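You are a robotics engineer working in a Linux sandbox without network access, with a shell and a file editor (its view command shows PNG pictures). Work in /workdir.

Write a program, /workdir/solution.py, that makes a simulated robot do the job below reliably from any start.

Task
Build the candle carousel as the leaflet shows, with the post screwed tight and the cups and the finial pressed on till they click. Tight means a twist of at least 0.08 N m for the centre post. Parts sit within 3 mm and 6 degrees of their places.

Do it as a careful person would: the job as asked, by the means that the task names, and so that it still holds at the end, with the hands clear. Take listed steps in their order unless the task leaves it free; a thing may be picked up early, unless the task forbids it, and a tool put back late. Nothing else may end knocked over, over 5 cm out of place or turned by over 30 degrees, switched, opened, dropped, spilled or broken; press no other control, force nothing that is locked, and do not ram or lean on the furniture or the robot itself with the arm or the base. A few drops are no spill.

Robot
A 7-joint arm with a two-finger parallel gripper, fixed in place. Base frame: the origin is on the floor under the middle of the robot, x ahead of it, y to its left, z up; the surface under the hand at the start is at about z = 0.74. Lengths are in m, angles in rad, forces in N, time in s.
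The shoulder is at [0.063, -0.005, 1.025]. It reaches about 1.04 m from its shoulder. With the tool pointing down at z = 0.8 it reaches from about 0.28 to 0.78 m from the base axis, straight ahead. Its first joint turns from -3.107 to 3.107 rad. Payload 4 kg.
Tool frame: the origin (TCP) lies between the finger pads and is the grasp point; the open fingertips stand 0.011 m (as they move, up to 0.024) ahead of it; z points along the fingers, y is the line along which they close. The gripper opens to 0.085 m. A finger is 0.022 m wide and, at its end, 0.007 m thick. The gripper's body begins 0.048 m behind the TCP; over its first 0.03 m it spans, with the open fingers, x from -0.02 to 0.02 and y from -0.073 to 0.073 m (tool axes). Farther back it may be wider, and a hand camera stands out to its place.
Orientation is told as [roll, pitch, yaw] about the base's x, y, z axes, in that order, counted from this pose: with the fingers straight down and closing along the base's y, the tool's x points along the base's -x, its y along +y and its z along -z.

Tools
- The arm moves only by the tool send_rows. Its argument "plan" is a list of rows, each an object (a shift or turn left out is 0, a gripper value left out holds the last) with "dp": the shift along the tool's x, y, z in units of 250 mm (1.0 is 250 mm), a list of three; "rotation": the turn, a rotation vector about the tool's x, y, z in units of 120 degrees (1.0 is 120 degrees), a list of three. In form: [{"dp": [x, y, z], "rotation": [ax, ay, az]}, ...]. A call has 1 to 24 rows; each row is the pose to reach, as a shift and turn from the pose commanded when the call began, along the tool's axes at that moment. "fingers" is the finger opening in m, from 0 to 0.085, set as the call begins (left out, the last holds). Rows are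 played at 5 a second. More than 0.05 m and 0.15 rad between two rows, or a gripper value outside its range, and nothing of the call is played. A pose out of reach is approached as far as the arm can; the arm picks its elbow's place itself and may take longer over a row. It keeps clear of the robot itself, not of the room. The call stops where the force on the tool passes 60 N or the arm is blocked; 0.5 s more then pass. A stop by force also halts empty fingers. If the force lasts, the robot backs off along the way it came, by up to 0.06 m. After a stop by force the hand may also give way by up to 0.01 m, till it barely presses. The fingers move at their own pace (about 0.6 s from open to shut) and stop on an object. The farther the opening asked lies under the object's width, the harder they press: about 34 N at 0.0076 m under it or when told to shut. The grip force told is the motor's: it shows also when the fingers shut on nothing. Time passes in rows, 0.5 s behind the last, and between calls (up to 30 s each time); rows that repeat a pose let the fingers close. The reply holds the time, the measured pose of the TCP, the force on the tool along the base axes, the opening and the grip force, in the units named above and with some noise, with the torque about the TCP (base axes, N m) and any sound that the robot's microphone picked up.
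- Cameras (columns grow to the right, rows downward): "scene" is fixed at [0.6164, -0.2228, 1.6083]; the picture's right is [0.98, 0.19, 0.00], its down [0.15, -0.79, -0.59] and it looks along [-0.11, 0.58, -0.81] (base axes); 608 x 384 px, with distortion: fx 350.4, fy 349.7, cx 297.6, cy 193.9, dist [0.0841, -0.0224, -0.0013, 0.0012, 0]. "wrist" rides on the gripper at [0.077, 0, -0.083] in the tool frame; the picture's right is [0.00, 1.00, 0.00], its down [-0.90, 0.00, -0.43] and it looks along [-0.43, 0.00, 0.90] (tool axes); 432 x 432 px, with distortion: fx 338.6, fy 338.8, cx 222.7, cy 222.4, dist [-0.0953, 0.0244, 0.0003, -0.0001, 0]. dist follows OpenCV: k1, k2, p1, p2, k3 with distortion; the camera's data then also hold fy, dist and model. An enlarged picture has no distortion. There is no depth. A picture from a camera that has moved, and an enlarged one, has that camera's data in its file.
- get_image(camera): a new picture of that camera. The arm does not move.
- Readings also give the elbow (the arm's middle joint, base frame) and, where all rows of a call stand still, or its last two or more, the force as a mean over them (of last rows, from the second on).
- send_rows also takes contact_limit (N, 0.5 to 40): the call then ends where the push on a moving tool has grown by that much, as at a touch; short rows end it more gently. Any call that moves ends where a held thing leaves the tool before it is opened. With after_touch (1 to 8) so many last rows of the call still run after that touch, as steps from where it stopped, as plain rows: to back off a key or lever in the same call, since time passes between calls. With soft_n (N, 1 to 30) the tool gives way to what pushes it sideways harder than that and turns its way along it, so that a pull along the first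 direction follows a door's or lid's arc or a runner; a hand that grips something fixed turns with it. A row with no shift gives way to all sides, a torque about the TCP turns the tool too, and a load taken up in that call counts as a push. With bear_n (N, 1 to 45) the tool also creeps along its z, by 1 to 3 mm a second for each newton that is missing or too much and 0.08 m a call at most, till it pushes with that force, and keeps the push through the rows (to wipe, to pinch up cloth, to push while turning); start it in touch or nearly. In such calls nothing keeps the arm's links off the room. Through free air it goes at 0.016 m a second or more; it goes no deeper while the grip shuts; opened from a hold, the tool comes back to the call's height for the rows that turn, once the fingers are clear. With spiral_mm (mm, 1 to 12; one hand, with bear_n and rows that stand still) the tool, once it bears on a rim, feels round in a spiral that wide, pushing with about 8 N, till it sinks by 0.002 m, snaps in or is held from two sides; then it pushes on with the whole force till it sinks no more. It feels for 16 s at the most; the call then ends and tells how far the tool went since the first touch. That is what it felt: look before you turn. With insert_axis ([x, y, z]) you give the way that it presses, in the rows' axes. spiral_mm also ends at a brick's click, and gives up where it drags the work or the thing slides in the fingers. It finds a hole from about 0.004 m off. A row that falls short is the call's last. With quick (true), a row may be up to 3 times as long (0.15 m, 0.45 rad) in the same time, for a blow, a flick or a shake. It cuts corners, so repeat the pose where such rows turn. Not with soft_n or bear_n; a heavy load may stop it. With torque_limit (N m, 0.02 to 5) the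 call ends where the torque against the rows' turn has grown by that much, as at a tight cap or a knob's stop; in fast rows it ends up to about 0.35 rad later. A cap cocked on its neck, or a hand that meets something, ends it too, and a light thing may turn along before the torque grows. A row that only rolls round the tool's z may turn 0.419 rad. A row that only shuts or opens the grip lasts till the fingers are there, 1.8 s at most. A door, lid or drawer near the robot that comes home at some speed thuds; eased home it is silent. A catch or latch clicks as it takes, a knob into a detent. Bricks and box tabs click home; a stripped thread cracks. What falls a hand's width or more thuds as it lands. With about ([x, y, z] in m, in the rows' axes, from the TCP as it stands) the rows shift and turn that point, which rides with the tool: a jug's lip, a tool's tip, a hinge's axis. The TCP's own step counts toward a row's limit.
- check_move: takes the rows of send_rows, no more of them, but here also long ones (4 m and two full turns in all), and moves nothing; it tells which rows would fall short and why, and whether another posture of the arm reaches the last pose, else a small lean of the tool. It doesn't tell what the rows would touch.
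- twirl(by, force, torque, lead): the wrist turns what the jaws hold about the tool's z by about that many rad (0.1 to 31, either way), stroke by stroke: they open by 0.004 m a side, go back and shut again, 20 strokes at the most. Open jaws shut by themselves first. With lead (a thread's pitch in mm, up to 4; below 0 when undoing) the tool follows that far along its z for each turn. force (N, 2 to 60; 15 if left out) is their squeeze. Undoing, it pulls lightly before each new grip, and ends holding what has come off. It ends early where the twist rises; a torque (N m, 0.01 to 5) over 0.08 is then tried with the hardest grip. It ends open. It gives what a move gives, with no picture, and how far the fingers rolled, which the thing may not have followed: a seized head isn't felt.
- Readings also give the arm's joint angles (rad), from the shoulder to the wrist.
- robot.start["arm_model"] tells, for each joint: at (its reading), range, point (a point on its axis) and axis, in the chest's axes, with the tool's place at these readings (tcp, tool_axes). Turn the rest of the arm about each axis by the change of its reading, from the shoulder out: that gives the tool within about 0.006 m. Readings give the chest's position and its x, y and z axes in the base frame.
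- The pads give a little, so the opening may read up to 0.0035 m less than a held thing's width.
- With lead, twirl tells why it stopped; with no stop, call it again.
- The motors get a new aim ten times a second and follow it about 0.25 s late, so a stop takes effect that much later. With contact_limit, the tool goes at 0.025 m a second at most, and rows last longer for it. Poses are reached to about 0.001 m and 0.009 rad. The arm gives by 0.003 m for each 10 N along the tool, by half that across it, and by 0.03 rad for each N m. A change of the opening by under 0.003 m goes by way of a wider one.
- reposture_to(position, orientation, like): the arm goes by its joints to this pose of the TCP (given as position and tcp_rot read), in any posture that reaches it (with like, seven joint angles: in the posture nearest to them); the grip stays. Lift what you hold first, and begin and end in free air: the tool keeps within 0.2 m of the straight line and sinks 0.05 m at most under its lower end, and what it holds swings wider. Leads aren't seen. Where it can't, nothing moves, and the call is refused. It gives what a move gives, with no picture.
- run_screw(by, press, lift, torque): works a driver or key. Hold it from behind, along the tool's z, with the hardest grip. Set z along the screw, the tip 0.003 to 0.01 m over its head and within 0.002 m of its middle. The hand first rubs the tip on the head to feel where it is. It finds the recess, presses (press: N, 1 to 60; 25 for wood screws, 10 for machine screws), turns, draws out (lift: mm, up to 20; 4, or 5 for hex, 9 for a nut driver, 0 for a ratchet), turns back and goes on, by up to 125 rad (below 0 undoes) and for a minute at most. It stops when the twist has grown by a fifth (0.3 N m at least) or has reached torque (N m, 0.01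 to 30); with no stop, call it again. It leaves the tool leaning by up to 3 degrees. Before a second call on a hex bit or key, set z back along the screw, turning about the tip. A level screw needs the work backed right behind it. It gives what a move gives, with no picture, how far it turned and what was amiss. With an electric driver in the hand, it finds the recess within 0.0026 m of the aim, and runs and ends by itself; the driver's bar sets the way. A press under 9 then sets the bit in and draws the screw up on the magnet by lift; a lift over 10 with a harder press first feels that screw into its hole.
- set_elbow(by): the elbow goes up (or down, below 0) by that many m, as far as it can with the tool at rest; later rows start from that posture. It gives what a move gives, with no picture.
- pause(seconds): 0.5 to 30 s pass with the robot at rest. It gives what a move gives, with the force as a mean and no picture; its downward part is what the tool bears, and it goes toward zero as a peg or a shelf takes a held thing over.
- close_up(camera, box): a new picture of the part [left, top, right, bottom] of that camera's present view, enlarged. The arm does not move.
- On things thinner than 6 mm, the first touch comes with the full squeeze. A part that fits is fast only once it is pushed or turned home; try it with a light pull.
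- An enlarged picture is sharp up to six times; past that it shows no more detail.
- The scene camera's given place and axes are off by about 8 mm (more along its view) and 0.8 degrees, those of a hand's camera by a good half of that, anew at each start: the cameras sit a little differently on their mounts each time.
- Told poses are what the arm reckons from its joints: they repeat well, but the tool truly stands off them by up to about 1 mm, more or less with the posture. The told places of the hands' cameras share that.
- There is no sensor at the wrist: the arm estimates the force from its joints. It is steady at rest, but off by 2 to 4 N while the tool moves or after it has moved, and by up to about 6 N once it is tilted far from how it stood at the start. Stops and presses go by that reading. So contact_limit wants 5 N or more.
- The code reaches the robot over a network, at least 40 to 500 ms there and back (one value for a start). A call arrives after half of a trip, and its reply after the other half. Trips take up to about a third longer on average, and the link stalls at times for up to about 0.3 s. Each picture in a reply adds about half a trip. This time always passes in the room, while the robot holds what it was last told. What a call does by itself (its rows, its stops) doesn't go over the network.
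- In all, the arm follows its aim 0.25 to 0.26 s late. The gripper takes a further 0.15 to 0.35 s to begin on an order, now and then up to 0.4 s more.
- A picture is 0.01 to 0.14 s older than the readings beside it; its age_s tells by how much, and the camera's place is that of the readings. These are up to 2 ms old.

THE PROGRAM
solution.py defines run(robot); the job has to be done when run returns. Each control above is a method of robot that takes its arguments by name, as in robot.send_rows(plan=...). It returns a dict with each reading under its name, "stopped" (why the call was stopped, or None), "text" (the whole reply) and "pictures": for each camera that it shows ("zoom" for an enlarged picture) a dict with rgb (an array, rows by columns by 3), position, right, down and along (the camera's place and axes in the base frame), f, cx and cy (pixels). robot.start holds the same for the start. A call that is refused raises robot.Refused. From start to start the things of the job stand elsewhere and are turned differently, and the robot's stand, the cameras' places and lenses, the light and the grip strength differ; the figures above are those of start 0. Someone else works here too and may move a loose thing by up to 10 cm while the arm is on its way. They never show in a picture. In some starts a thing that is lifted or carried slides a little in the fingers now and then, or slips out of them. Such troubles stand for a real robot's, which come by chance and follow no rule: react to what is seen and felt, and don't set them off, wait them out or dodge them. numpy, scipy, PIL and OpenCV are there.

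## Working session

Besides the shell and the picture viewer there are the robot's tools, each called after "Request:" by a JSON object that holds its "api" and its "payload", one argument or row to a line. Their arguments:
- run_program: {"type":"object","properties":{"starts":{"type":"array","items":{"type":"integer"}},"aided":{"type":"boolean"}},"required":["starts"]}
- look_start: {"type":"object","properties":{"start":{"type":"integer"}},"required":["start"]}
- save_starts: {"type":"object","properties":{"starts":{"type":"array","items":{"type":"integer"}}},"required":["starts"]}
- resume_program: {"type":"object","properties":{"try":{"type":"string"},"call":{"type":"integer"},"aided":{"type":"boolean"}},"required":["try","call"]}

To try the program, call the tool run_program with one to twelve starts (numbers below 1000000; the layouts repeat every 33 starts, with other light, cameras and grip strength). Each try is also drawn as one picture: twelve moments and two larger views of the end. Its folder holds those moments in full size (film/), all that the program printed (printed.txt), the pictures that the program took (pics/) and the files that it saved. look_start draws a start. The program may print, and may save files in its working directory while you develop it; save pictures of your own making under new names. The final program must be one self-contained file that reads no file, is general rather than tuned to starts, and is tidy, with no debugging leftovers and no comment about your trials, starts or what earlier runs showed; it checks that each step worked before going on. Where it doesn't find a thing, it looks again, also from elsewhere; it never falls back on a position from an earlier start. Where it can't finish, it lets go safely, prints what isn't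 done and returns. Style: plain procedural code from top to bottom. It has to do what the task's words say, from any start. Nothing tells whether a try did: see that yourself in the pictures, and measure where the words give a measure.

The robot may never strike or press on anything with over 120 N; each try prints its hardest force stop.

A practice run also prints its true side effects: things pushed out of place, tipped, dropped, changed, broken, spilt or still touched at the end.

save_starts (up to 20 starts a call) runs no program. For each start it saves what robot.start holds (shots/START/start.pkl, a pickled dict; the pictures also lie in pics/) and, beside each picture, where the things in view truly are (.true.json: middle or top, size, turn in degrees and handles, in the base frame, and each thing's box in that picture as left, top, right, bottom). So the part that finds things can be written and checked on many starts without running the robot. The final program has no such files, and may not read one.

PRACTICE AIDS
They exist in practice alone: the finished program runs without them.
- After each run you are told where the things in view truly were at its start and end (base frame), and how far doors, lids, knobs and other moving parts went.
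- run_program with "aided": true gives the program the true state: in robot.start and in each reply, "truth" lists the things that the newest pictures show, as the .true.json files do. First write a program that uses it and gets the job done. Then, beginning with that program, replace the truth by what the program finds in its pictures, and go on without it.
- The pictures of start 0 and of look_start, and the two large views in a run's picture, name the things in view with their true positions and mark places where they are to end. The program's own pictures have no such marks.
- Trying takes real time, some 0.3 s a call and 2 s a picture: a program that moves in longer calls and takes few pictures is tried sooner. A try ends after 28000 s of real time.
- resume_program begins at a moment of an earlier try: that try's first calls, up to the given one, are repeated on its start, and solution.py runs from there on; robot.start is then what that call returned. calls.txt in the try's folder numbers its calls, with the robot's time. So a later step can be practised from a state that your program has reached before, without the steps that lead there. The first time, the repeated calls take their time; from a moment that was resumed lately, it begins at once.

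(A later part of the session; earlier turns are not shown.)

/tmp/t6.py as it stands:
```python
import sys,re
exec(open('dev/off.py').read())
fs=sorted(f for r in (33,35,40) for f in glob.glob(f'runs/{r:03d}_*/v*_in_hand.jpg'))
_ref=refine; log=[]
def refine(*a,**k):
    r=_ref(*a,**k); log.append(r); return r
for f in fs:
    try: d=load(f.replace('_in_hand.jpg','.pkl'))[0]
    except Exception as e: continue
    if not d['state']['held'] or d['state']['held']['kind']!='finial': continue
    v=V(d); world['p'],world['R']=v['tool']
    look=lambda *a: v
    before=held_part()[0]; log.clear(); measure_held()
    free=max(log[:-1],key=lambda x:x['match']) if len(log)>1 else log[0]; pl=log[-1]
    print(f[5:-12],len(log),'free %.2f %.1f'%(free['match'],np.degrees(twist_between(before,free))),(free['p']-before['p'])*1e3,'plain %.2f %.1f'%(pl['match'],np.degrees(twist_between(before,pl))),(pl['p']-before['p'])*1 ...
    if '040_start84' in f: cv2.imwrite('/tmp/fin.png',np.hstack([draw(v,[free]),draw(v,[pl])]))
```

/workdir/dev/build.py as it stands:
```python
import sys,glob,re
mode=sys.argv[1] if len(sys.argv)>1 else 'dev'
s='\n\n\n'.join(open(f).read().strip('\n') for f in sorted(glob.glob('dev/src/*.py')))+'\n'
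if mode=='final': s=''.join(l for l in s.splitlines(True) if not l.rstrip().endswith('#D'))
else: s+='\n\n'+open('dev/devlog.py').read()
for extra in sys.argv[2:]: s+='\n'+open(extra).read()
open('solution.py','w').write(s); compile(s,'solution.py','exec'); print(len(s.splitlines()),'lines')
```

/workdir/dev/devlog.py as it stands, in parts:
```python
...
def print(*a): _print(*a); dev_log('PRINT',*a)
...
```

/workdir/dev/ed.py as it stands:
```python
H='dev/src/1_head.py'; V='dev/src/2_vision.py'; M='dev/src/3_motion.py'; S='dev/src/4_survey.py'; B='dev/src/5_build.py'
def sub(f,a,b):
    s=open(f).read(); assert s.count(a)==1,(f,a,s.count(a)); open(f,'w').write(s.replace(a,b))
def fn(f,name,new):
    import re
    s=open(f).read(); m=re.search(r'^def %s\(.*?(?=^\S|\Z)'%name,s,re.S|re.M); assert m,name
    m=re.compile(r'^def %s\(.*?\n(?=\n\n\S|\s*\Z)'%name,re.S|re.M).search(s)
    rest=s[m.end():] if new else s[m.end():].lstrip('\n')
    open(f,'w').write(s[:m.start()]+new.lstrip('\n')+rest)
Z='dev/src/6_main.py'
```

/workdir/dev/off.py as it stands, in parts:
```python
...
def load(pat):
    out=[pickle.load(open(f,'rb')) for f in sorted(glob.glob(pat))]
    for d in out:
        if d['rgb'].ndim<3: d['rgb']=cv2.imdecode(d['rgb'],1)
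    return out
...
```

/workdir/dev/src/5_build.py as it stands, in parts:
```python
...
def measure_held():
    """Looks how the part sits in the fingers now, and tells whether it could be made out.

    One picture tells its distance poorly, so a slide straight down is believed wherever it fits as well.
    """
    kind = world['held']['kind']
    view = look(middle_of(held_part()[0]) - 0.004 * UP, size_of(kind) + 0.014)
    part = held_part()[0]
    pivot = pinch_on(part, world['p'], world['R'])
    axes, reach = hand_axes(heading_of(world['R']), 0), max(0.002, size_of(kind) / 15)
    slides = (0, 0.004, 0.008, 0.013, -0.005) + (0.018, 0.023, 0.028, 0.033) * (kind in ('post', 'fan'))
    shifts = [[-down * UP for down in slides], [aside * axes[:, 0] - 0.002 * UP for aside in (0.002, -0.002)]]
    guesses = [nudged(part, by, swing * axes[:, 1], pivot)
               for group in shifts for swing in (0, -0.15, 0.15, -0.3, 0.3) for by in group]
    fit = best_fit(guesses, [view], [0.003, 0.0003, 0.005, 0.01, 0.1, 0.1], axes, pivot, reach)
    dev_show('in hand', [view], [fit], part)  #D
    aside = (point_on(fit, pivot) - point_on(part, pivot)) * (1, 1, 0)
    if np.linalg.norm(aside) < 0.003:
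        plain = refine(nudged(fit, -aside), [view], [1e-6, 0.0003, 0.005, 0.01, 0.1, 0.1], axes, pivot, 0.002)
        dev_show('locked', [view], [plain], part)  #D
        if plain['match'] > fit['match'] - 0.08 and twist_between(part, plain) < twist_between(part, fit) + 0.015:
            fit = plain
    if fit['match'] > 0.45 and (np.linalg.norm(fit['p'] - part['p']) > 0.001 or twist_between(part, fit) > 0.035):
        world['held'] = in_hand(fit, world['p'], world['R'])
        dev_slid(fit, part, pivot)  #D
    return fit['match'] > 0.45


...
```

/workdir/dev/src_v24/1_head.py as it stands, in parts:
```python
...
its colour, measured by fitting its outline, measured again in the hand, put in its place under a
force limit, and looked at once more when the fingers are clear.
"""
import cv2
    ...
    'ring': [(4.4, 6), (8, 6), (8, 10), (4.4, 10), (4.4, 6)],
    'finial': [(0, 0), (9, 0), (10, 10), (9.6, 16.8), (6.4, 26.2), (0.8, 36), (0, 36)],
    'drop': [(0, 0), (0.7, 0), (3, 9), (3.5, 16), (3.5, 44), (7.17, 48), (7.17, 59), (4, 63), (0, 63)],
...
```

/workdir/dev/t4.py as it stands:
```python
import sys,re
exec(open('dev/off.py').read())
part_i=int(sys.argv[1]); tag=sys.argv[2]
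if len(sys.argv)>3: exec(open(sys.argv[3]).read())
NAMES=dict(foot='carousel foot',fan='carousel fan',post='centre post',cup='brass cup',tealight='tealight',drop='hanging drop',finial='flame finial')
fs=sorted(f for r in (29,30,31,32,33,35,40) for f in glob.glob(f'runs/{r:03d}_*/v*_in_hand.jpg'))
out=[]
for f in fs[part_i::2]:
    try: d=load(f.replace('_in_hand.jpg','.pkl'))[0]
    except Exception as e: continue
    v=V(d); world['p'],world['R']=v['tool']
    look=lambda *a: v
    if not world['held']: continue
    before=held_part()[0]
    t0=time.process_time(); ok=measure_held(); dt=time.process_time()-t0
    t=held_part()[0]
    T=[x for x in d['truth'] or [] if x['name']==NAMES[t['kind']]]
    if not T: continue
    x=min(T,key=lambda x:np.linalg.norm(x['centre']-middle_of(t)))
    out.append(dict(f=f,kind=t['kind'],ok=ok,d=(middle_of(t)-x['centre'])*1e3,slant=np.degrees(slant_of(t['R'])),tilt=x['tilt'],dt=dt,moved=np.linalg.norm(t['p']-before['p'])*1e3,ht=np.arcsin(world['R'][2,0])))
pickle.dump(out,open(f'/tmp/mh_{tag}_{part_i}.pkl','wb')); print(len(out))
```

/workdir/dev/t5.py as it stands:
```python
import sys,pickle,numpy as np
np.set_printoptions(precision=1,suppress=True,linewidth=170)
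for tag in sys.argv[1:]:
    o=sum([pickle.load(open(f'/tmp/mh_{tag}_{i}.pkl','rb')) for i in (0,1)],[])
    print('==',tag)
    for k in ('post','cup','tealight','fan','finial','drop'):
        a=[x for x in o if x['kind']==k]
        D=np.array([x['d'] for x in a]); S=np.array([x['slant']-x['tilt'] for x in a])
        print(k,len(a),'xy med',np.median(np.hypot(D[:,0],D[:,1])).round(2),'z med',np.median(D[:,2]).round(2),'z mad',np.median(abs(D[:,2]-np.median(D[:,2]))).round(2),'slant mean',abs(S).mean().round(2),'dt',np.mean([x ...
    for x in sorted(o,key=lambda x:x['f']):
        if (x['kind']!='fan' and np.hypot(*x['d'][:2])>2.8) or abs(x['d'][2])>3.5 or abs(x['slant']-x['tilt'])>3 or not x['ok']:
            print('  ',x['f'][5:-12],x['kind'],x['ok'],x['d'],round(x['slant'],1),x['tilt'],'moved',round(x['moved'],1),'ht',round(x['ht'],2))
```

View /tmp/fin.png

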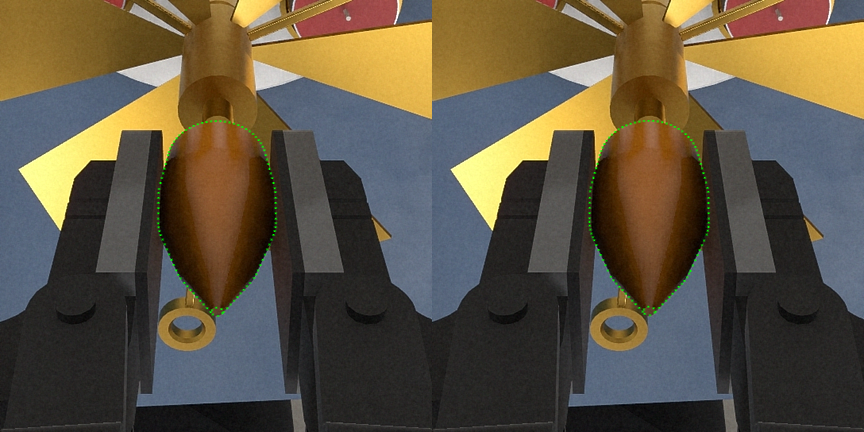

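```bash
cd /workdir && for sc in 0.99 0.98; do sed "s/^_ref=refine/PROFILES['finial']=[(r*$sc,h) for r,h in PROFILES['finial']]\n_ref=refine/" /tmp/t6.py > /tmp/t6b.py; python3 /tmp/t6b.py | awk 'NR%3==0'; echo; done
```

```text
035_start115/v103 2 free 0.96 0.8 [-0.3771  0.2962 -0.7655] plain 0.91 0.4 [0.0426 0.1598 0.0174]
035_start116/v088 2 free 0.89 0.5 [ 0.0718 -0.0131 -0.1023] plain 0.89 0.5 [ 0.1123 -0.0153 -0.0029]
035_start118/v087 2 free 0.92 0.5 [-0.2034  0.0555 -0.2324] plain 0.92 0.4 [-0.1367  0.1415 -0.013 ]
035_start132/v120 2 free 0.94 0.6 [-0.1293  0.1143 -0.3336] plain 0.90 0.6 [-0.0156  0.1679 -0.0484]
035_start135/v080 2 free 0.95 0.8 [-0.2733 -0.0695  0.0773] plain 0.96 0.9 [-0.2665 -0.003  -0.0391]
035_start82/v110 2 free 0.85 0.7 [-1.1231  0.2982 -1.4548] plain 0.83 1.1 [-0.1845  0.237   0.2912]
040_start107/v082 2 free 0.87 0.8 [-0.3972  0.2263 -0.7112] plain 0.80 0.5 [-0.0022  0.153   0.0096]
040_start116/v082 2 free 0.96 0.4 [ 0.2664 -0.0155  0.3047] plain 0.94 0.6 [ 0.1396 -0.0334 -0.0015]
040_start136/v087 2 free 0.87 0.7 [-0.1017  0.119  -0.2552] plain 0.82 0.5 [ 0.0025  0.1757 -0.0187]
040_start138/v080 2 free 0.85 0.5 [-0.209  -0.2379 -0.5498] plain 0.82 0.1 [-0.0332  0.0121  0.027 ]
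040_start141/v078 2 free 0.95 0.7 [-0.2811  0.1477 -0.5279] plain 0.93 0.4 [-0.0071  0.1621 -0.0183]
040_start142/v084 2 free 0.96 0.8 [ 0.0815 -0.0576 -0.11  ] plain 0.95 0.7 [ 0.1079 -0.076  -0.0468]
040_start144/v090 2 free 0.94 0.3 [-0.0174  0.4606 -0.8209] plain 0.91 0.5 [-0.0455  0.1011 -0.1487]
040_start145/v080 2 free 0.90 0.6 [ 0.0881  0.1271 -0.0931] plain 0.90 0.6 [ 0.1176  0.1267 -0.0367]

035_start115/v103 2 free 0.96 0.4 [0.1687 0.0908 0.0591] plain 0.97 0.5 [ 0.1159  0.1161 -0.0488]
035_start116/v088 2 free 0.89 0.2 [ 0.5979 -0.0822  0.9036] plain 0.92 0.9 [ 0.2039 -0.0525 -0.056 ]
035_start118/v087 2 free 0.92 0.4 [0.1832 0.5035 0.7161] plain 0.93 0.7 [-0.0941  0.2253 -0.0715]
035_start132/v120 2 free 0.94 0.5 [0.3789 0.3302 0.6965] plain 0.97 0.8 [ 0.0442  0.2345 -0.0928]
035_start135/v080 2 free 0.97 0.8 [-0.5071 -0.6537  0.928 ] plain 0.97 1.2 [-0.3067 -0.0851 -0.0846]
035_start82/v110 2 free 0.87 0.5 [-0.4988  0.2546 -0.4942] plain 0.83 0.8 [-0.1081  0.2375  0.2288]
040_start107/v082 2 free 0.91 0.4 [0.1424 0.1384 0.1018] plain 0.91 0.5 [ 0.068   0.1761 -0.0182]
040_start116/v082 2 free 0.95 0.1 [0.7849 0.0208 1.2914] plain 0.87 1.0 [ 0.2332 -0.0464 -0.0376]
040_start136/v087 2 free 0.87 0.4 [0.4419 0.3506 0.6679] plain 0.89 0.9 [ 0.097   0.2106 -0.0869]
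040_start138/v080 2 free 0.86 0.1 [0.1068 0.2449 0.3075] plain 0.86 0.4 [-0.0029  0.0899 -0.0513]
040_start141/v078 2 free 0.96 0.4 [0.3248 0.1635 0.3741] plain 1.00 0.6 [ 0.0852  0.1647 -0.0827]
040_start142/v084 2 free 0.96 0.1 [ 0.6316 -0.4261  0.8146] plain 0.94 1.3 [ 0.2056 -0.1531 -0.109 ]
040_start144/v090 2 free 0.94 0.3 [-0.1001 -0.15    0.0823] plain 0.93 0.2 [-0.0938  0.0069 -0.2103]
040_start145/v080 2 free 0.90 0.4 [ 0.6708 -0.0568  0.7679] plain 0.92 1.0 [ 0.2103  0.1302 -0.1402]
```

```bash
cd /workdir && cat > /tmp/e.py <<'EOF'
exec(open('dev/ed.py').read())
sub(H,"(9, 0), (10, 10), (9.6, 16.8), (6.4, 26.2)","(8.9, 0), (9.85, 10), (9.45, 16.8), (6.3, 26.2)")
sub(B,"fit['match'] - 0.08 and","fit['match'] - 0.12 and")
sub(H,"""force limit, and looked at once more when the fingers are clear.
""","""force limit, and looked at once more when the fingers are clear. The post is twirled down by its
shank and then pulled tight by its collar.
""")
EOF
python3 /tmp/e.py && time (python3 dev/t4.py 0 new & python3 dev/t4.py 1 new; wait); python3 dev/t5.py new; python3 - <<'EOF'
import pickle
o=sum([pickle.load(open(f'/tmp/mh_new_{i}.pkl','rb')) for i in (0,1)],[])
for x in sorted(o,key=lambda x:x['f']):
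    if '040_start84/v04' in x['f'] or x['moved']>1.2: print(x['f'][5:-12],x['kind'],x['d'].round(1),round(x['slant'],1),x['tilt'],round(x['moved'],1),round(x['ht'],2))
EOF
```

```text
521
520
== new
post 104 xy med 0.87 z med -0.14 z mad 0.32 slant mean 0.27 dt 0.1 1.7
cup 289 xy med 0.73 z med -0.36 z mad 0.25 slant mean 0.24 dt 0.15 1.5
tealight 298 xy med 0.77 z med -0.17 z mad 0.27 slant mean 0.3 dt 0.04 1.0
fan 68 xy med 15.5 z med -0.36 z mad 0.28 slant mean 0.28 dt 0.2 0.6
finial 68 xy med 0.71 z med -0.2 z mad 0.27 slant mean 0.36 dt 0.09 0.8
drop 214 xy med 0.87 z med -0.03 z mad 0.29 slant mean 0.37 dt 0.89 1.6
   033_start112/v150 tealight True [ 3.3 -0.9 -0.8] 83.5 90 moved 1.6 ht -0.7
   033_start137/v159 tealight True [ 0.8 -2.7 -0.9] 90.2 90 moved 0.7 ht -0.7
   033_start81/v139 tealight True [ 2.3  1.7 -1.2] 83.8 90 moved 1.8 ht -0.7
   033_start85/v038 post True [-3.6 -0.2 -1.7] 0.5 1 moved 0.0 ht 0.97
029_start78/v039 drop [ 0.4 -0.2 -0. ] 1.4 1 1.4 -0.02
031_start100/v086 drop [0.9 0.1 0.6] 1.4 1 1.4 0.29
031_start100/v088 drop [ 0.3 -0.2 -0. ] 1.3 1 1.4 0.28
031_start100/v096 drop [ 0.6  0.1 -0.3] 1.0 1 1.2 -0.02
031_start100/v106 drop [ 1.   0.2 -1.1] 0.3 2 1.3 0.27
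031_start101/v108 drop [ 1.3 -0.2  0.4] 1.2 1 1.5 -0.02
031_start102/v094 drop [ 0.5  1.  -0.2] 1.8 2 1.6 -0.04
031_start102/v104 drop [0.8 0.8 0.1] 1.2 1 1.3 -0.02
031_start103/v012 post [ 1.2  0.2 -2.5] 0.9 0 2.9 0.01
031_start103/v041 cup [ 0.1  0.3 -1.3] 1.2 1 1.5 0.14
031_start103/v043 cup [ 0.5  0.4 -2.1] 1.1 1 1.6 0.14
031_start103/v065 tealight [ 0.4 -0.1 -2.2] 0.9 1 2.0 -0.01
031_start103/v089 drop [ 1.2 -0.2 -0.4] 1.5 1 1.5 -0.03
031_start103/v099 drop [ 0.5  0.  -1.9] 0.4 1 2.6 -0.01
031_start103/v101 drop [ 0.2  1.4 -0. ] 1.0 1 1.4 -0.01
031_start103/v109 drop [ 0.8  0.6 -0.7] 1.8 1 1.7 0.28
031_start104/v084 drop [ 0.2 -0.1  0. ] 1.1 1 1.4 -0.02
031_start104/v094 drop [ 0.4  0.2 -0.5] 1.1 1 1.2 -0.02
031_start105/v020 cup [ 0.7  0.5 -1.3] 0.5 0 1.7 -0.0
031_start106/v038 cup [-0.5 -0.6 -0.6] 1.6 2 3.5 -0.01
031_start106/v125 drop [0.1 0.2 0.2] 1.4 1 1.4 -0.02
031_start106/v135 drop [-0.6 -0.3  0.6] 1.5 1 1.4 -0.03
031_start107/v032 cup [-0.7  0.5  0.1] 0.4 0 2.9 -0.01
031_start107/v040 cup [-0.7  0.3 -0.2] 2.9 3 1.8 -0.21
031_start111/v114 drop [-0.3 -0.8  0. ] 1.3 1 2.3 -0.01
031_start113/v118 drop [ 0.8 -0.2  0.2] 1.6 1 1.5 -0.03
031_start79/v108 drop [ 1.3 -0.4 -0. ] 1.0 1 1.2 -0.02
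032_start107/v111 drop [-0.2  0.8  0.4] 1.0 1 1.2 -0.02
032_start107/v121 drop [-0.8  0.1 -0.4] 2.3 2 2.0 -0.03
032_start107/v131 drop [-0.4 -0.4  0.4] 1.1 1 1.2 -0.02
033_start110/v158 tealight [ 0.3 -0.6  0.1] 90.0 90 1.7 0.87
033_start110/v172 tealight [ 0.3 -0.4  0.4] 0.2 0 1.4 0.01
033_start110/v206 tealight [ 0.4 -1.2 -0.2] 179.9 180 3.2 -0.7
033_start110/v230 tealight [ 0.4 -0.4 -0.1] 0.5 1 2.6 -0.73
033_start112/v150 tealight [ 3.3 -0.9 -0.8] 83.5 90 1.6 -0.7
033_start112/v151 tealight [ 0.1 -0.1 -0.7] 6.8 7 2.5 0.74
033_start134/v226 tealight [-0.7 -1.  -0. ] 0.6 0 2.0 0.87
033_start137/v160 tealight [-0.9  0.5 -0.4] 0.8 1 3.4 0.87
033_start140/v018 post [-0.8 -0.2  0.1] 0.1 0 19.7 -0.0
033_start140/v206 tealight [-1.   0.9  0. ] 0.8 1 1.9 0.87
033_start81/v139 tealight [ 2.3  1.7 -1.2] 83.8 90 1.8 -0.7
033_start81/v140 tealight [-0.1  1.1 -0.5] 8.0 6 2.1 0.76
033_start83/v053 post [ 1.8  0.9 -0.2] 0.1 0 24.4 -0.01
033_start84/v028 post [-0.6 -0.7 -0.8] 0.2 0 15.6 -0.0
033_start84/v045 post [ 0.1 -0.4 -0.7] 0.3 0 19.3 -0.0
033_start84/v069 post [-0.8  0.2 -1.4] 0.4 0 15.7 -0.0
033_start85/v118 cup [-0.7  0.1 -1. ] 3.3 4 2.8 0.15
033_start85/v204 tealight [-0.7 -0.7 -0.3] 0.2 0 4.9 -0.0
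035_start114/v085 tealight [-0.5  0.4  0.1] 3.3 2 4.9 0.45
035_start114/v087 tealight [-0.2  0.2 -0.5] 6.9 7 2.1 0.62
035_start114/v109 drop [-0.   1.2  0.2] 1.4 1 1.6 -0.06
035_start114/v119 drop [ 0.3 -0.1 -0.5] 1.5 1 1.4 -0.02
035_start114/v129 drop [-0.2  1.3  0.3] 1.2 1 1.8 -0.02
035_start115/v121 drop [ 1.5 -0.1  0.2] 1.8 1 1.8 -0.02
035_start116/v094 drop [-0.2  0.7 -0.3] 1.3 2 1.2 -0.03
035_start116/v114 drop [-0.9  0.2 -0.5] 2.1 2 1.7 -0.04
035_start117/v038 cup [ 0.6 -0.2  0.4] 7.7 8 3.3 0.46
035_start117/v040 cup [ 0.6 -0.3 -0.2] 8.0 8 3.7 0.46
035_start117/v042 cup [ 0.1 -0.3  0.2] 8.0 8 3.7 0.46
035_start118/v095 drop [-0.  1. -0.] 1.6 2 1.4 0.13
035_start118/v105 drop [ 0.5  1.4 -0.3] 2.1 2 2.4 -0.06
035_start132/v013 post [ 0.8 -0.1 -2.1] 0.8 1 30.3 0.45
035_start132/v015 post [1.8 0.9 2.7] 5.1 5 30.7 0.41
035_start132/v019 post [ 1.4  1.2 -1.3] 6.5 6 14.7 0.51
035_start132/v021 post [ 1.   0.8 -2.1] 1.4 1 2.6 0.42
035_start132/v031 cup [ 0.7  0.8 -0.2] 1.4 1 1.6 0.13
035_start132/v126 drop [ 1.2  0.9 -0.3] 0.9 1 2.0 0.43
035_start132/v147 drop [1.1 0.5 0.1] 2.0 2 2.2 0.08
035_start133/v086 drop [ 0.7  0.9 -0.3] 1.4 1 1.6 0.28
035_start133/v106 drop [1.1 0.6 0.3] 1.7 2 1.6 0.27
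035_start135/v088 drop [ 0.4  0.6 -0.1] 0.9 1 1.3 -0.02
035_start135/v108 drop [-0.1  0.2 -0.1] 1.2 1 1.3 -0.02
035_start82/v100 fan [12.2 -5.1 -1. ] 0.1 0 1.2 0.15
035_start82/v116 drop [-0.8  0.7 -0. ] 1.1 1 1.2 -0.01
035_start82/v126 drop [-1.   0.5 -0.5] 1.1 1 1.4 -0.01
035_start82/v136 drop [-1.2 -0.6  0.5] 1.5 1 4.1 -0.01
040_start107/v058 tealight [-0.7  0.4 -0.2] 3.1 5 5.2 0.0
040_start107/v068 tealight [-0.2  0.4 -0.6] 1.2 1 1.7 0.13
040_start107/v100 drop [-0.5 -0.   0.2] 1.4 1 1.5 -0.02
040_start107/v110 drop [-1.2  0.7  0.2] 2.6 3 2.6 -0.07
040_start132/v089 drop [ 1.   0.5 -0.1] 0.8 1 1.3 0.44
040_start132/v110 drop [ 1.1  0.9 -0.4] 1.9 2 2.0 0.08
040_start136/v105 drop [ 0.5  0.  -0.2] 1.3 2 1.2 -0.03
040_start138/v086 drop [-0.1  0.5 -0.1] 1.4 1 1.5 -0.03
040_start138/v096 drop [ 0.8  0.2 -0.1] 1.7 2 1.3 -0.03
040_start139/v072 fan [11.   8.8 -0.5] 0.8 0 4.3 0.3
040_start139/v108 drop [-1.2 -0.5 -0.5] 1.6 1 1.5 -0.03
040_start141/v086 drop [-1.  -0.5 -0.5] 1.3 1 1.3 -0.02
040_start141/v096 drop [-0.5  0.2  0.4] 1.7 1 1.7 -0.03
040_start141/v106 drop [-0.3 -0.8  0. ] 1.4 1 1.5 -0.02
040_start142/v082 finial [ 1.1 -0.7  0.1] 0.6 0 1.6 0.0
040_start142/v100 drop [ 1.3 -0.6  0.3] 1.0 1 1.7 -0.02
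040_start142/v110 drop [ 0.9 -0.5  0.8] 1.9 2 1.7 -0.06
040_start143/v088 drop [ 0.5 -0.6  0.2] 1.5 2 1.3 -0.03
040_start143/v098 drop [ 0.9 -0.3 -0.3] 1.7 1 1.4 -0.03
040_start143/v108 drop [ 0.7 -0.5  0. ] 1.6 1 1.4 -0.02
040_start144/v082 fan [10.6 10.9  0.3] 0.2 0 1.5 0.15
040_start144/v084 fan [10.5 10.  -0. ] 2.4 2 1.7 0.19
040_start144/v108 drop [ 0.1  0.4 -0.5] 3.4 4 3.2 -0.03
040_start84/v044 cup [ 0.4 -0.7 -0.1] 7.1 7 1.4 0.45
040_start84/v046 cup [ 0.4 -0.2 -1. ] 2.7 3 2.3 0.37
real	2m30.237s
user	4m48.805s
sys	0m1.206s
```

```bash
cd /workdir && cp -r dev/src dev/src_v25 && python3 dev/build.py dev
```

```text
2103 lines
```

Request:
{"api": "run_program", "payload": {
  "starts": [146,147,148,149,150,151,165,166,167,168,169,170],
  "aided": true
}}

```text
start 146: the program ran to its end; ended at 637 s after 343 calls; force stops 0; side effects: none; picture: runs/041_start146/film.png
truly, at the start (base frame, m): carousel foot middle [0.506, 0.305, 0.754], turned -54.0 degrees; tealight middle [0.427, 0.514, 0.749], turned -118.0 degrees; tealight middle [0.261, 0.355, 0.749], turned 168.0 degrees; tealight middle [0.468, 0.461, 0.749], turned -115.0 degrees; carousel fan middle [0.76, 0.107, 0.783], turned -49.0 degrees; hanging drop middle [0.558, 0.116, 0.777], turned -54.0 degrees; hanging drop middle [0.584, 0.079, 0.777], turned -54.0 degrees; hanging drop middle [0.61, 0.042, 0.778], turned -54.0 degrees; brass cup middle [0.318, 0.228, 0.752], turned -28.0 degrees; brass cup middle [0.252, 0.535, 0.752], turned 141.0 degrees; brass cup middle [0.379, 0.443, 0.752], turned -136.0 degrees; centre post middle [0.67, 0.234, 0.822], turned -49.0 degrees; flame finial middle [0.449, 0.134, 0.758], turned -50.0 degrees; drop block middle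 [0.584, 0.08, 0.757], turned -54.0 degrees
truly, at the end (base frame, m): carousel foot middle [0.506, 0.305, 0.754], turned -54.0 degrees; tealight middle [0.513, 0.249, 0.781], turned -83.0 degrees; tealight middle [0.456, 0.328, 0.781], turned 114.0 degrees; tealight middle [0.552, 0.338, 0.781], turned -124.0 degrees; carousel fan middle [0.494, 0.296, 0.898], turned -55.0 degrees; hanging drop middle [0.584, 0.269, 0.87], turned -124.0 degrees; hanging drop middle [0.435, 0.254, 0.87], turned 26.0 degrees; hanging drop middle [0.498, 0.39, 0.869], turned -81.0 degrees; brass cup middle [0.512, 0.249, 0.768], turned 22.0 degrees; brass cup middle [0.455, 0.327, 0.768], turned 148.0 degrees; brass cup middle [0.552, 0.338, 0.768], turned -70.0 degrees; centre post middle [0.506, 0.305, 0.826], turned -43.0 degrees; flame finial middle [0.506, 0.305, 0.93], turned -60.0 degrees; leaflet middle [0.669, 0.554, 0.873], turned -48.0 degrees; drop block middle [0.584, 0.079, 0.757], turned -54.0 degrees; peg board middle [0.732, 0.162, 0.76], turned -49.0 degrees
The carousel is built.

start 147: the program ran to its end; ended at 1180 s after 548 calls; force stops 0; side effects: none; picture: runs/041_start147/film.png
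truly, at the start (base frame, m): carousel foot middle [0.279, 0.48, 0.754], turned -101.0 degrees; tealight middle [0.454, 0.331, 0.749], turned 88.0 degrees; tealight middle [0.361, 0.628, 0.749], turned -133.0 degrees; tealight middle [0.26, 0.789, 0.749], turned -40.0 degrees; carousel fan middle [0.718, 0.262, 0.783], turned -51.0 degrees; hanging drop middle [0.542, 0.228, 0.777], turned -46.0 degrees; hanging drop middle [0.573, 0.195, 0.777], turned -46.0 degrees; hanging drop middle [0.604, 0.162, 0.778], turned -46.0 degrees; brass cup middle [0.507, 0.474, 0.752], turned 93.0 degrees; brass cup middle [0.455, 0.548, 0.752], turned -26.0 degrees; brass cup middle [0.328, 0.747, 0.752], turned 145.0 degrees; centre post middle [0.633, 0.393, 0.822], turned -51.0 degrees; flame finial middle [0.527, 0.279, 0.758], turned 146.0 degrees
truly, at the end (base frame, m): carousel foot middle [0.279, 0.48, 0.754], turned -115.0 degrees; tealight middle [0.274, 0.536, 0.781], turned 108.0 degrees; tealight middle [0.233, 0.448, 0.781], turned 158.0 degrees; tealight middle [0.33, 0.456, 0.781], turned 11.0 degrees; carousel fan middle [0.28, 0.465, 0.898], turned 5.0 degrees; hanging drop middle [0.2, 0.516, 0.869], turned -144.0 degrees; hanging drop middle [0.349, 0.529, 0.87], turned 50.0 degrees; hanging drop middle [0.287, 0.394, 0.87], turned 62.0 degrees; brass cup middle [0.233, 0.448, 0.768], turned -177.0 degrees; brass cup middle [0.274, 0.536, 0.768], turned -21.0 degrees; brass cup middle [0.33, 0.456, 0.768], turned -169.0 degrees; centre post middle [0.279, 0.48, 0.826], turned -68.0 degrees; flame finial middle [0.279, 0.48, 0.93], turned 153.0 degrees; leaflet middle [0.636, 0.644, 0.873], turned -47.0 degrees
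Trying again: the post slipped out of the fingers
Trying again: the post slipped out of the fingers
Trying again: the cup does not click
Trying again: the cup slipped out of the fingers
Trying again: the finial is not where it was
The carousel is built.

start 148: the program ran to its end; ended at 1148 s after 529 calls; force stops 0; side effects: none; picture: runs/041_start148/film.png
truly, at the start (base frame, m): carousel foot middle [0.503, 0.278, 0.754], turned 131.0 degrees; tealight middle [0.354, 0.529, 0.749], turned 151.0 degrees; tealight middle [0.305, 0.599, 0.749], turned -133.0 degrees; tealight middle [0.419, 0.564, 0.749], turned 24.0 degrees; carousel fan middle [0.785, 0.115, 0.783], turned -55.0 degrees; hanging drop middle [0.53, 0.073, 0.777], turned -18.0 degrees; hanging drop middle [0.573, 0.059, 0.777], turned -18.0 degrees; hanging drop middle [0.616, 0.044, 0.778], turned -18.0 degrees; brass cup middle [0.242, 0.406, 0.752], turned -30.0 degrees; brass cup middle [0.498, 0.468, 0.752], turned 126.0 degrees; brass cup middle [0.177, 0.318, 0.752], turned -103.0 degrees; centre post middle [0.709, 0.251, 0.822], turned -55.0 degrees; flame finial middle [0.721, -0.08, 0.758], turned 141.0 degrees
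truly, at the end (base frame, m): carousel foot middle [0.502, 0.278, 0.754], turned 131.0 degrees; tealight middle [0.492, 0.332, 0.781], turned 131.0 degrees; tealight middle [0.556, 0.259, 0.781], turned -123.0 degrees; tealight middle [0.46, 0.241, 0.781], turned 69.0 degrees; carousel fan middle [0.488, 0.283, 0.898], turned -110.0 degrees; hanging drop middle [0.518, 0.193, 0.87], turned -67.0 degrees; hanging drop middle [0.422, 0.307, 0.87], turned -8.0 degrees; hanging drop middle [0.568, 0.333, 0.869], turned 52.0 degrees; brass cup middle [0.492, 0.333, 0.768], turned 19.0 degrees; brass cup middle [0.46, 0.241, 0.768], turned 164.0 degrees; brass cup middle [0.555, 0.259, 0.768], turned -92.0 degrees; centre post middle [0.502, 0.278, 0.826], turned -64.0 degrees; flame finial middle [0.503, 0.278, 0.93], turned 150.0 degrees; leaflet middle [0.72, 0.495, 0.873], turned -40.0 degrees; drop block middle [0.572, 0.059, 0.757], turned -18.0 degrees; peg board middle [0.763, 0.173, 0.76], turned -55.0 degrees
Trying again: the post slipped out of the fingers
Trying again: the cup slipped out of the fingers
Trying again: the tealight is not where it was
The carousel is built.

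start 149: the program ran to its end; ended at 1683 s after 608 calls; force stops 0; side effects: none; picture: runs/041_start149/film.png
truly, at the start (base frame, m): carousel foot middle [0.479, 0.188, 0.754], turned 46.0 degrees; tealight middle [0.364, 0.353, 0.749], turned -9.0 degrees; tealight middle [0.59, 0.341, 0.749], turned -37.0 degrees; tealight middle [0.388, 0.44, 0.749], turned 42.0 degrees; carousel fan middle [0.924, 0.082, 0.783], turned -48.0 degrees; hanging drop middle [0.716, 0.094, 0.777], turned -69.0 degrees; hanging drop middle [0.732, 0.051, 0.777], turned -69.0 degrees; hanging drop middle [0.747, 0.009, 0.778], turned -69.0 degrees; brass cup middle [0.635, 0.447, 0.752], turned 63.0 degrees; brass cup middle [0.49, 0.467, 0.752], turned -62.0 degrees; brass cup middle [0.378, 0.524, 0.752], turned 17.0 degrees; centre post middle [0.832, 0.208, 0.822], turned -48.0 degrees; flame finial middle [0.712, 0.286, 0.758], turned -36.0 degrees; drop block middle [0.732, 0.052, 0.757], turned -69.0 degrees
truly, at the end (base frame, m): carousel foot middle [0.479, 0.188, 0.754], turned 46.0 degrees; tealight middle [0.466, 0.134, 0.781], turned 27.0 degrees; tealight middle [0.439, 0.227, 0.781], turned -21.0 degrees; tealight middle [0.533, 0.203, 0.781], turned -17.0 degrees; carousel fan middle [0.464, 0.184, 0.898], turned -75.0 degrees; hanging drop middle [0.538, 0.127, 0.87], turned -83.0 degrees; hanging drop middle [0.501, 0.271, 0.87], turned -84.0 degrees; hanging drop middle [0.395, 0.165, 0.87], turned -7.0 degrees; brass cup middle [0.438, 0.227, 0.768], turned -11.0 degrees; brass cup middle [0.533, 0.203, 0.768], turned -36.0 degrees; brass cup middle [0.465, 0.133, 0.768], turned 126.0 degrees; centre post middle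 [0.479, 0.188, 0.826], turned -48.0 degrees; flame finial middle [0.478, 0.188, 0.93], turned -36.0 degrees; drop block middle [0.731, 0.051, 0.757], turned -70.0 degrees
Trying again: the cup slipped out of the fingers
Trying again: the cup cannot be taken
Trying again: the cup cannot be taken
The carousel is built.

start 150: the program ran to its end; ended at 700 s after 376 calls; force stops 0; side effects: none; picture: runs/041_start150/film.png
truly, at the start (base frame, m): carousel foot middle [0.45, 0.382, 0.754], turned -54.0 degrees; tealight middle [0.319, 0.537, 0.749], turned -15.0 degrees; tealight middle [0.29, 0.265, 0.749], turned -59.0 degrees; tealight middle [0.256, 0.629, 0.749], turned -145.0 degrees; carousel fan middle [0.685, 0.108, 0.783], turned -49.0 degrees; hanging drop middle [0.48, 0.216, 0.777], turned -50.0 degrees; hanging drop middle [0.509, 0.181, 0.777], turned -50.0 degrees; hanging drop middle [0.538, 0.146, 0.778], turned -50.0 degrees; brass cup middle [0.144, 0.62, 0.752], turned -149.0 degrees; brass cup middle [0.218, 0.569, 0.752], turned 78.0 degrees; brass cup middle [0.388, 0.747, 0.752], turned -4.0 degrees; centre post middle [0.594, 0.235, 0.822], turned -49.0 degrees; flame finial middle [0.49, 0.09, 0.758], turned 58.0 degrees
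truly, at the end (base frame, m): carousel foot middle [0.45, 0.382, 0.754], turned -54.0 degrees; tealight middle [0.496, 0.415, 0.781], turned 7.0 degrees; tealight middle [0.4, 0.405, 0.781], turned -128.0 degrees; tealight middle [0.457, 0.326, 0.781], turned -94.0 degrees; carousel fan middle [0.438, 0.373, 0.898], turned -54.0 degrees; hanging drop middle [0.442, 0.468, 0.869], turned -75.0 degrees; hanging drop middle [0.38, 0.332, 0.87], turned 31.0 degrees; hanging drop middle [0.529, 0.346, 0.87], turned -104.0 degrees; brass cup middle [0.399, 0.404, 0.768], turned -129.0 degrees; brass cup middle [0.496, 0.415, 0.768], turned 69.0 degrees; brass cup middle [0.456, 0.326, 0.768], turned 33.0 degrees; centre post middle [0.45, 0.382, 0.826], turned -43.0 degrees; flame finial middle [0.451, 0.382, 0.93], turned 47.0 degrees; leaflet middle [0.621, 0.541, 0.873], turned -51.0 degrees; drop block middle [0.509, 0.181, 0.757], turned -50.0 degrees; peg board middle [0.657, 0.163, 0.76], turned -49.0 degrees
Trying again: the cup is not where it was
The carousel is built.

start 151: the program ran to its end; ended at 672 s after 335 calls; force stops 0; side effects: none; picture: runs/041_start151/film.png
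truly, at the start (base frame, m): carousel foot middle [0.574, 0.331, 0.754], turned 155.0 degrees; tealight middle [0.364, 0.345, 0.749], turned 125.0 degrees; tealight middle [0.304, 0.625, 0.749], turned 124.0 degrees; tealight middle [0.435, 0.221, 0.749], turned -158.0 degrees; carousel fan middle [0.889, 0.107, 0.783], turned -52.0 degrees; hanging drop middle [0.511, 0.09, 0.777], turned -37.0 degrees; hanging drop middle [0.547, 0.063, 0.777], turned -37.0 degrees; hanging drop middle [0.583, 0.035, 0.778], turned -37.0 degrees; brass cup middle [0.502, 0.603, 0.752], turned 113.0 degrees; brass cup middle [0.412, 0.412, 0.752], turned 166.0 degrees; brass cup middle [0.413, 0.568, 0.752], turned -75.0 degrees; centre post middle [0.804, 0.238, 0.822], turned -52.0 degrees; flame finial middle [0.698, -0.012, 0.758], turned 14.0 degrees; drop block middle [0.547, 0.063, 0.757], turned -37.0 degrees
truly, at the end (base frame, m): carousel foot middle [0.574, 0.331, 0.754], turned 155.0 degrees; tealight middle [0.542, 0.376, 0.781], turned 131.0 degrees; tealight middle [0.551, 0.281, 0.781], turned -171.0 degrees; tealight middle [0.63, 0.336, 0.781], turned 133.0 degrees; carousel fan middle [0.559, 0.33, 0.898], turned -84.0 degrees; hanging drop middle [0.609, 0.409, 0.87], turned 63.0 degrees; hanging drop middle [0.624, 0.262, 0.87], turned -136.0 degrees; hanging drop middle [0.488, 0.322, 0.87], turned 14.0 degrees; brass cup middle [0.551, 0.28, 0.768], turned 117.0 degrees; brass cup middle [0.542, 0.377, 0.768], turned -174.0 degrees; brass cup middle [0.63, 0.336, 0.768], turned -24.0 degrees; centre post middle [0.574, 0.331, 0.826], turned -46.0 degrees; flame finial middle [0.574, 0.331, 0.93], turned 20.0 degrees; drop block middle [0.547, 0.063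, 0.757], turned -37.0 degrees; leaflet middle [0.82, 0.496, 0.873], turned -46.0 degrees
The carousel is built.

start 165: the program ran to its end; ended at 759 s after 379 calls; force stops 0; side effects: none; picture: runs/041_start165/film.png
truly, at the start (base frame, m): carousel foot middle [0.57, 0.492, 0.754], turned -63.0 degrees; tealight middle [0.322, 0.614, 0.749], turned 114.0 degrees; tealight middle [0.489, 0.352, 0.749], turned -98.0 degrees; tealight middle [0.393, 0.556, 0.749], turned 129.0 degrees; carousel fan middle [0.878, 0.232, 0.783], turned -43.0 degrees; hanging drop middle [0.635, 0.321, 0.777], turned -53.0 degrees; hanging drop middle [0.662, 0.285, 0.777], turned -53.0 degrees; hanging drop middle [0.689, 0.248, 0.778], turned -53.0 degrees; brass cup middle [0.39, 0.424, 0.752], turned -91.0 degrees; brass cup middle [0.264, 0.683, 0.752], turned -169.0 degrees; brass cup middle [0.456, 0.619, 0.752], turned -69.0 degrees; centre post middle [0.775, 0.349, 0.822], turned -43.0 degrees; flame finial middle [0.755, 0.024, 0.758], turned 153.0 degrees
truly, at the end (base frame, m): carousel foot middle [0.554, 0.467, 0.754], turned -74.0 degrees; tealight middle [0.513, 0.506, 0.781], turned 160.0 degrees; tealight middle [0.608, 0.483, 0.781], turned -141.0 degrees; tealight middle [0.541, 0.413, 0.781], turned 71.0 degrees; carousel fan middle [0.539, 0.463, 0.898], turned -74.0 degrees; hanging drop middle [0.47, 0.443, 0.87], turned -52.0 degrees; hanging drop middle [0.575, 0.551, 0.869], turned 69.0 degrees; hanging drop middle [0.616, 0.408, 0.87], turned -111.0 degrees; brass cup middle [0.607, 0.483, 0.768], turned -104.0 degrees; brass cup middle [0.513, 0.506, 0.768], turned 133.0 degrees; brass cup middle [0.54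, 0.413, 0.768], turned 5.0 degrees; centre post middle [0.554, 0.467, 0.826], turned -57.0 degrees; flame finial middle [0.554, 0.468, 0.93], turned 155.0 degrees; drop block middle [0.662, 0.285, 0.757], turned -53.0 degrees; leaflet middle [0.813, 0.618, 0.873], turned -47.0 degrees; peg board middle [0.844, 0.284, 0.76], turned -43.0 degrees
Trying again: the cup is not where it was
The carousel is built.

start 166: the program ran to its end; ended at 668 s after 340 calls; force stops 0; side effects: none; picture: runs/041_start166/film.png
truly, at the start (base frame, m): carousel foot middle [0.557, 0.446, 0.754], turned -44.0 degrees; tealight middle [0.472, 0.581, 0.749], turned 56.0 degrees; tealight middle [0.208, 0.682, 0.749], turned -39.0 degrees; tealight middle [0.355, 0.626, 0.749], turned 64.0 degrees; carousel fan middle [0.775, 0.253, 0.783], turned -46.0 degrees; hanging drop middle [0.499, 0.266, 0.777], turned -23.0 degrees; hanging drop middle [0.541, 0.248, 0.777], turned -23.0 degrees; hanging drop middle [0.583, 0.23, 0.778], turned -23.0 degrees; brass cup middle [0.211, 0.571, 0.752], turned 86.0 degrees; brass cup middle [0.34, 0.367, 0.752], turned -23.0 degrees; brass cup middle [0.249, 0.462, 0.752], turned 97.0 degrees; centre post middle [0.679, 0.376, 0.822], turned -46.0 degrees; flame finial middle [0.547, 0.099, 0.758], turned -170.0 degrees
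truly, at the end (base frame, m): carousel foot middle [0.557, 0.445, 0.754], turned -44.0 degrees; tealight middle [0.596, 0.486, 0.781], turned 72.0 degrees; tealight middle [0.573, 0.392, 0.781], turned 8.0 degrees; tealight middle [0.503, 0.459, 0.781], turned 5.0 degrees; carousel fan middle [0.546, 0.435, 0.898], turned -44.0 degrees; hanging drop middle [0.497, 0.383, 0.87], turned -36.0 degrees; hanging drop middle [0.534, 0.528, 0.869], turned -53.0 degrees; hanging drop middle [0.64, 0.425, 0.87], turned -113.0 degrees; brass cup middle [0.596, 0.486, 0.768], turned -49.0 degrees; brass cup middle [0.573, 0.392, 0.768], turned 23.0 degrees; brass cup middle [0.503, 0.459, 0.768], turned 113.0 degrees; centre post middle [0.557, 0.445, 0.826], turned -45.0 degrees; flame finial middle [0.557, 0.446, 0.93], turned -170.0 degrees; leaflet middle [0.721, 0.598, 0.873], turned -47.0 degrees; drop block middle [0.54, 0.248, 0.757], turned -23.0 degrees; peg board middle [0.744, 0.307, 0.76], turned -46.0 degrees
The carousel is built.

start 167: the program ran to its end; ended at 810 s after 413 calls; force stops 0; side effects: none; picture: runs/041_start167/film.png
truly, at the start (base frame, m): carousel foot middle [0.442, -0.067, 0.754], turned 99.0 degrees; tealight middle [0.33, 0.115, 0.749], turned 127.0 degrees; tealight middle [0.64, 0.202, 0.749], turned -7.0 degrees; tealight middle [0.529, 0.112, 0.749], turned 42.0 degrees; carousel fan middle [0.603, -0.406, 0.783], turned -92.0 degrees; hanging drop middle [0.431, -0.296, 0.777], turned -66.0 degrees; hanging drop middle [0.449, -0.338, 0.777], turned -66.0 degrees; hanging drop middle [0.467, -0.379, 0.778], turned -66.0 degrees; brass cup middle [0.531, 0.203, 0.752], turned 66.0 degrees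; brass cup middle [0.444, 0.236, 0.752], turned -142.0 degrees; brass cup middle [0.632, -0.102, 0.752], turned -41.0 degrees; centre post middle [0.622, -0.251, 0.822], turned -92.0 degrees; flame finial middle [0.435, -0.232, 0.758], turned -177.0 degrees; drop block middle [0.449, -0.338, 0.757], turned -66.0 degrees; peg board middle [0.62, -0.346, 0.76], turned -92.0 degrees
truly, at the end (base frame, m): carousel foot middle [0.441, -0.067, 0.754], turned 98.0 degrees; tealight middle [0.476, -0.111, 0.781], turned 105.0 degrees; tealight middle [0.461, -0.014, 0.781], turned 11.0 degrees; tealight middle [0.385, -0.075, 0.781], turned -25.0 degrees; carousel fan middle [0.431, -0.055, 0.898], turned -141.0 degrees; hanging drop middle [0.525, -0.053, 0.87], turned 18.0 degrees; hanging drop middle [0.41, -0.148, 0.87], turned 17.0 degrees; hanging drop middle [0.386, 0.0, 0.87], turned -43.0 degrees; brass cup middle [0.475, -0.111, 0.768], turned 102.0 degrees; brass cup middle [0.461, -0.015, 0.768], turned -103.0 degrees; brass cup middle [0.385, -0.075, 0.768], turned -113.0 degrees; centre post middle [0.441, -0.067, 0.826], turned -98.0 degrees; flame finial middle [0.441, -0.067, 0.93], turned -168.0 degrees; drop block middle [0.449, -0.337, 0.757], turned -66.0 degrees
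Trying again: the cup slipped out of the fingers
The carousel is built.

start 168: the program ran to its end; ended at 736 s after 385 calls; force stops 0; side effects: none; picture: runs/041_start168/film.png
truly, at the start (base frame, m): carousel foot middle [0.518, 0.283, 0.754], turned -47.0 degrees; tealight middle [0.268, 0.32, 0.749], turned 135.0 degrees; tealight middle [0.21, 0.415, 0.749], turned 52.0 degrees; tealight middle [0.182, 0.339, 0.749], turned -32.0 degrees; carousel fan middle [0.792, 0.095, 0.783], turned -32.0 degrees; hanging drop middle [0.506, 0.076, 0.777], turned -41.0 degrees; hanging drop middle [0.539, 0.046, 0.777], turned -41.0 degrees; hanging drop middle [0.573, 0.015, 0.778], turned -41.0 degrees; brass cup middle [0.467, 0.469, 0.752], turned -92.0 degrees; brass cup middle [0.327, 0.515, 0.752], turned 27.0 degrees; brass cup middle [0.356, 0.424, 0.752], turned -23.0 degrees; centre post middle [0.668, 0.189, 0.822], turned -32.0 degrees; flame finial middle [0.47, 0.155, 0.758], turned 161.0 degrees
truly, at the end (base frame, m): carousel foot middle [0.518, 0.282, 0.754], turned -47.0 degrees; tealight middle [0.465, 0.299, 0.781], turned 177.0 degrees; tealight middle [0.559, 0.321, 0.781], turned 79.0 degrees; tealight middle [0.53, 0.228, 0.781], turned 11.0 degrees; carousel fan middle [0.507, 0.272, 0.898], turned -47.0 degrees; hanging drop middle [0.6, 0.257, 0.869], turned 31.0 degrees; hanging drop middle [0.454, 0.223, 0.87], turned 31.0 degrees; hanging drop middle [0.499, 0.366, 0.87], turned -57.0 degrees; brass cup middle [0.53, 0.228, 0.768], turned -49.0 degrees; brass cup middle [0.464, 0.299, 0.768], turned 40.0 degrees; brass cup middle [0.559, 0.32, 0.768], turned 64.0 degrees; centre post middle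 [0.518, 0.282, 0.826], turned -34.0 degrees; flame finial middle [0.518, 0.282, 0.93], turned 173.0 degrees; leaflet middle [0.799, 0.419, 0.873], turned -48.0 degrees; drop block middle [0.539, 0.046, 0.757], turned -41.0 degrees; peg board middle [0.749, 0.139, 0.76], turned -32.0 degrees
Trying again: the tealight is not where it was
The carousel is built.

start 169: the program ran to its end; ended at 704 s after 332 calls; force stops 0; side effects: none; picture: runs/041_start169/film.png
truly, at the start (base frame, m): carousel foot middle [0.534, 0.426, 0.754], turned -135.0 degrees; tealight middle [0.406, 0.259, 0.749], turned -17.0 degrees; tealight middle [0.324, 0.619, 0.749], turned 20.0 degrees; tealight middle [0.27, 0.675, 0.749], turned 71.0 degrees; carousel fan middle [0.791, 0.148, 0.783], turned -43.0 degrees; hanging drop middle [0.504, 0.255, 0.777], turned -45.0 degrees; hanging drop middle [0.536, 0.223, 0.777], turned -44.0 degrees; hanging drop middle [0.568, 0.191, 0.778], turned -44.0 degrees; brass cup middle [0.501, 0.604, 0.752], turned 49.0 degrees; brass cup middle [0.37, 0.464, 0.752], turned -74.0 degrees; brass cup middle [0.191, 0.63, 0.752], turned -155.0 degrees; centre post middle [0.689, 0.266, 0.822], turned -43.0 degrees; flame finial middle [0.484, 0.141, 0.758], turned 127.0 degrees
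truly, at the end (base frame, m): carousel foot middle [0.534, 0.426, 0.754], turned -135.0 degrees; tealight middle [0.48, 0.412, 0.781], turned -2.0 degrees; tealight middle [0.549, 0.48, 0.781], turned -40.0 degrees; tealight middle [0.574, 0.387, 0.781], turned 56.0 degrees; carousel fan middle [0.53, 0.412, 0.898], turned -15.0 degrees; hanging drop middle [0.513, 0.342, 0.87], turned 45.0 degrees; hanging drop middle [0.473, 0.487, 0.869], turned -164.0 degrees; hanging drop middle [0.618, 0.449, 0.87], turned -137.0 degrees; brass cup middle [0.574, 0.386, 0.768], turned 94.0 degrees; brass cup middle [0.549, 0.48, 0.768], turned -74.0 degrees; brass cup middle [0.48, 0.412, 0.768], turned 79.0 degrees; centre post middle [0.534, 0.426, 0.826], turned -44.0 degrees; flame finial middle [0.534, 0.427, 0.93], turned 127.0 degrees; drop block middle [0.535, 0.223, 0.757], turned -44.0 degrees; leaflet middle [0.735, 0.613, 0.873], turned -43.0 degrees; peg board middle [0.758, 0.2, 0.76], turned -44.0 degrees
The carousel is built.

start 170: the program ran to its end; ended at 798 s after 419 calls; force stops 0; side effects: none; picture: runs/041_start170/film.png
truly, at the start (base frame, m): carousel foot middle [0.529, 0.375, 0.754], turned -38.0 degrees; tealight middle [0.199, 0.556, 0.749], turned -43.0 degrees; tealight middle [0.327, 0.215, 0.749], turned -119.0 degrees; tealight middle [0.392, 0.274, 0.749], turned 138.0 degrees; carousel fan middle [0.814, 0.132, 0.783], turned -39.0 degrees; hanging drop middle [0.464, 0.214, 0.777], turned -46.0 degrees; hanging drop middle [0.495, 0.181, 0.777], turned -46.0 degrees; hanging drop middle [0.527, 0.148, 0.778], turned -46.0 degrees; brass cup middle [0.423, 0.489, 0.752], turned -80.0 degrees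; brass cup middle [0.195, 0.375, 0.752], turned 82.0 degrees; brass cup middle [0.293, 0.457, 0.752], turned 144.0 degrees; centre post middle [0.702, 0.24, 0.822], turned -39.0 degrees; flame finial middle [0.693, 0.081, 0.758], turned -81.0 degrees; drop block middle [0.495, 0.182, 0.757], turned -46.0 degrees; peg board middle [0.777, 0.181, 0.76], turned -39.0 degrees
truly, at the end (base frame, m): carousel foot middle [0.529, 0.376, 0.754], turned -39.0 degrees; tealight middle [0.549, 0.324, 0.781], turned 9.0 degrees; tealight middle [0.563, 0.42, 0.781], turned -97.0 degrees; tealight middle [0.473, 0.385, 0.781], turned 100.0 degrees; carousel fan middle [0.519, 0.364, 0.898], turned -39.0 degrees; hanging drop middle [0.497, 0.457, 0.869], turned 5.0 degrees; hanging drop middle [0.613, 0.363, 0.87], turned -114.0 degrees; hanging drop middle [0.474, 0.308, 0.87], turned 51.0 degrees; brass cup middle [0.549, 0.324, 0.768], turned -43.0 degrees; brass cup middle [0.473, 0.384, 0.768], turned 44.0 degrees; brass cup middle [0.564, 0.42, 0.768], turned 173.0 degrees; centre post middle [0.529, 0.376, 0.826], turned -34.0 degrees; flame finial middle [0.528, 0.376, 0.93], turned -75.0 degrees; leaflet middle [0.683, 0.547, 0.873], turned -46.0 degrees; drop block middle [0.495, 0.181, 0.757], turned -46.0 degrees; peg board middle [0.776, 0.181, 0.76], turned -39.0 degrees
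There is no room for the hand at the collar: the post is only as tight as twirling made it.
Trying again: the cup does not sit in its place
Trying again: the tealight is not where it was
The carousel is built.
```

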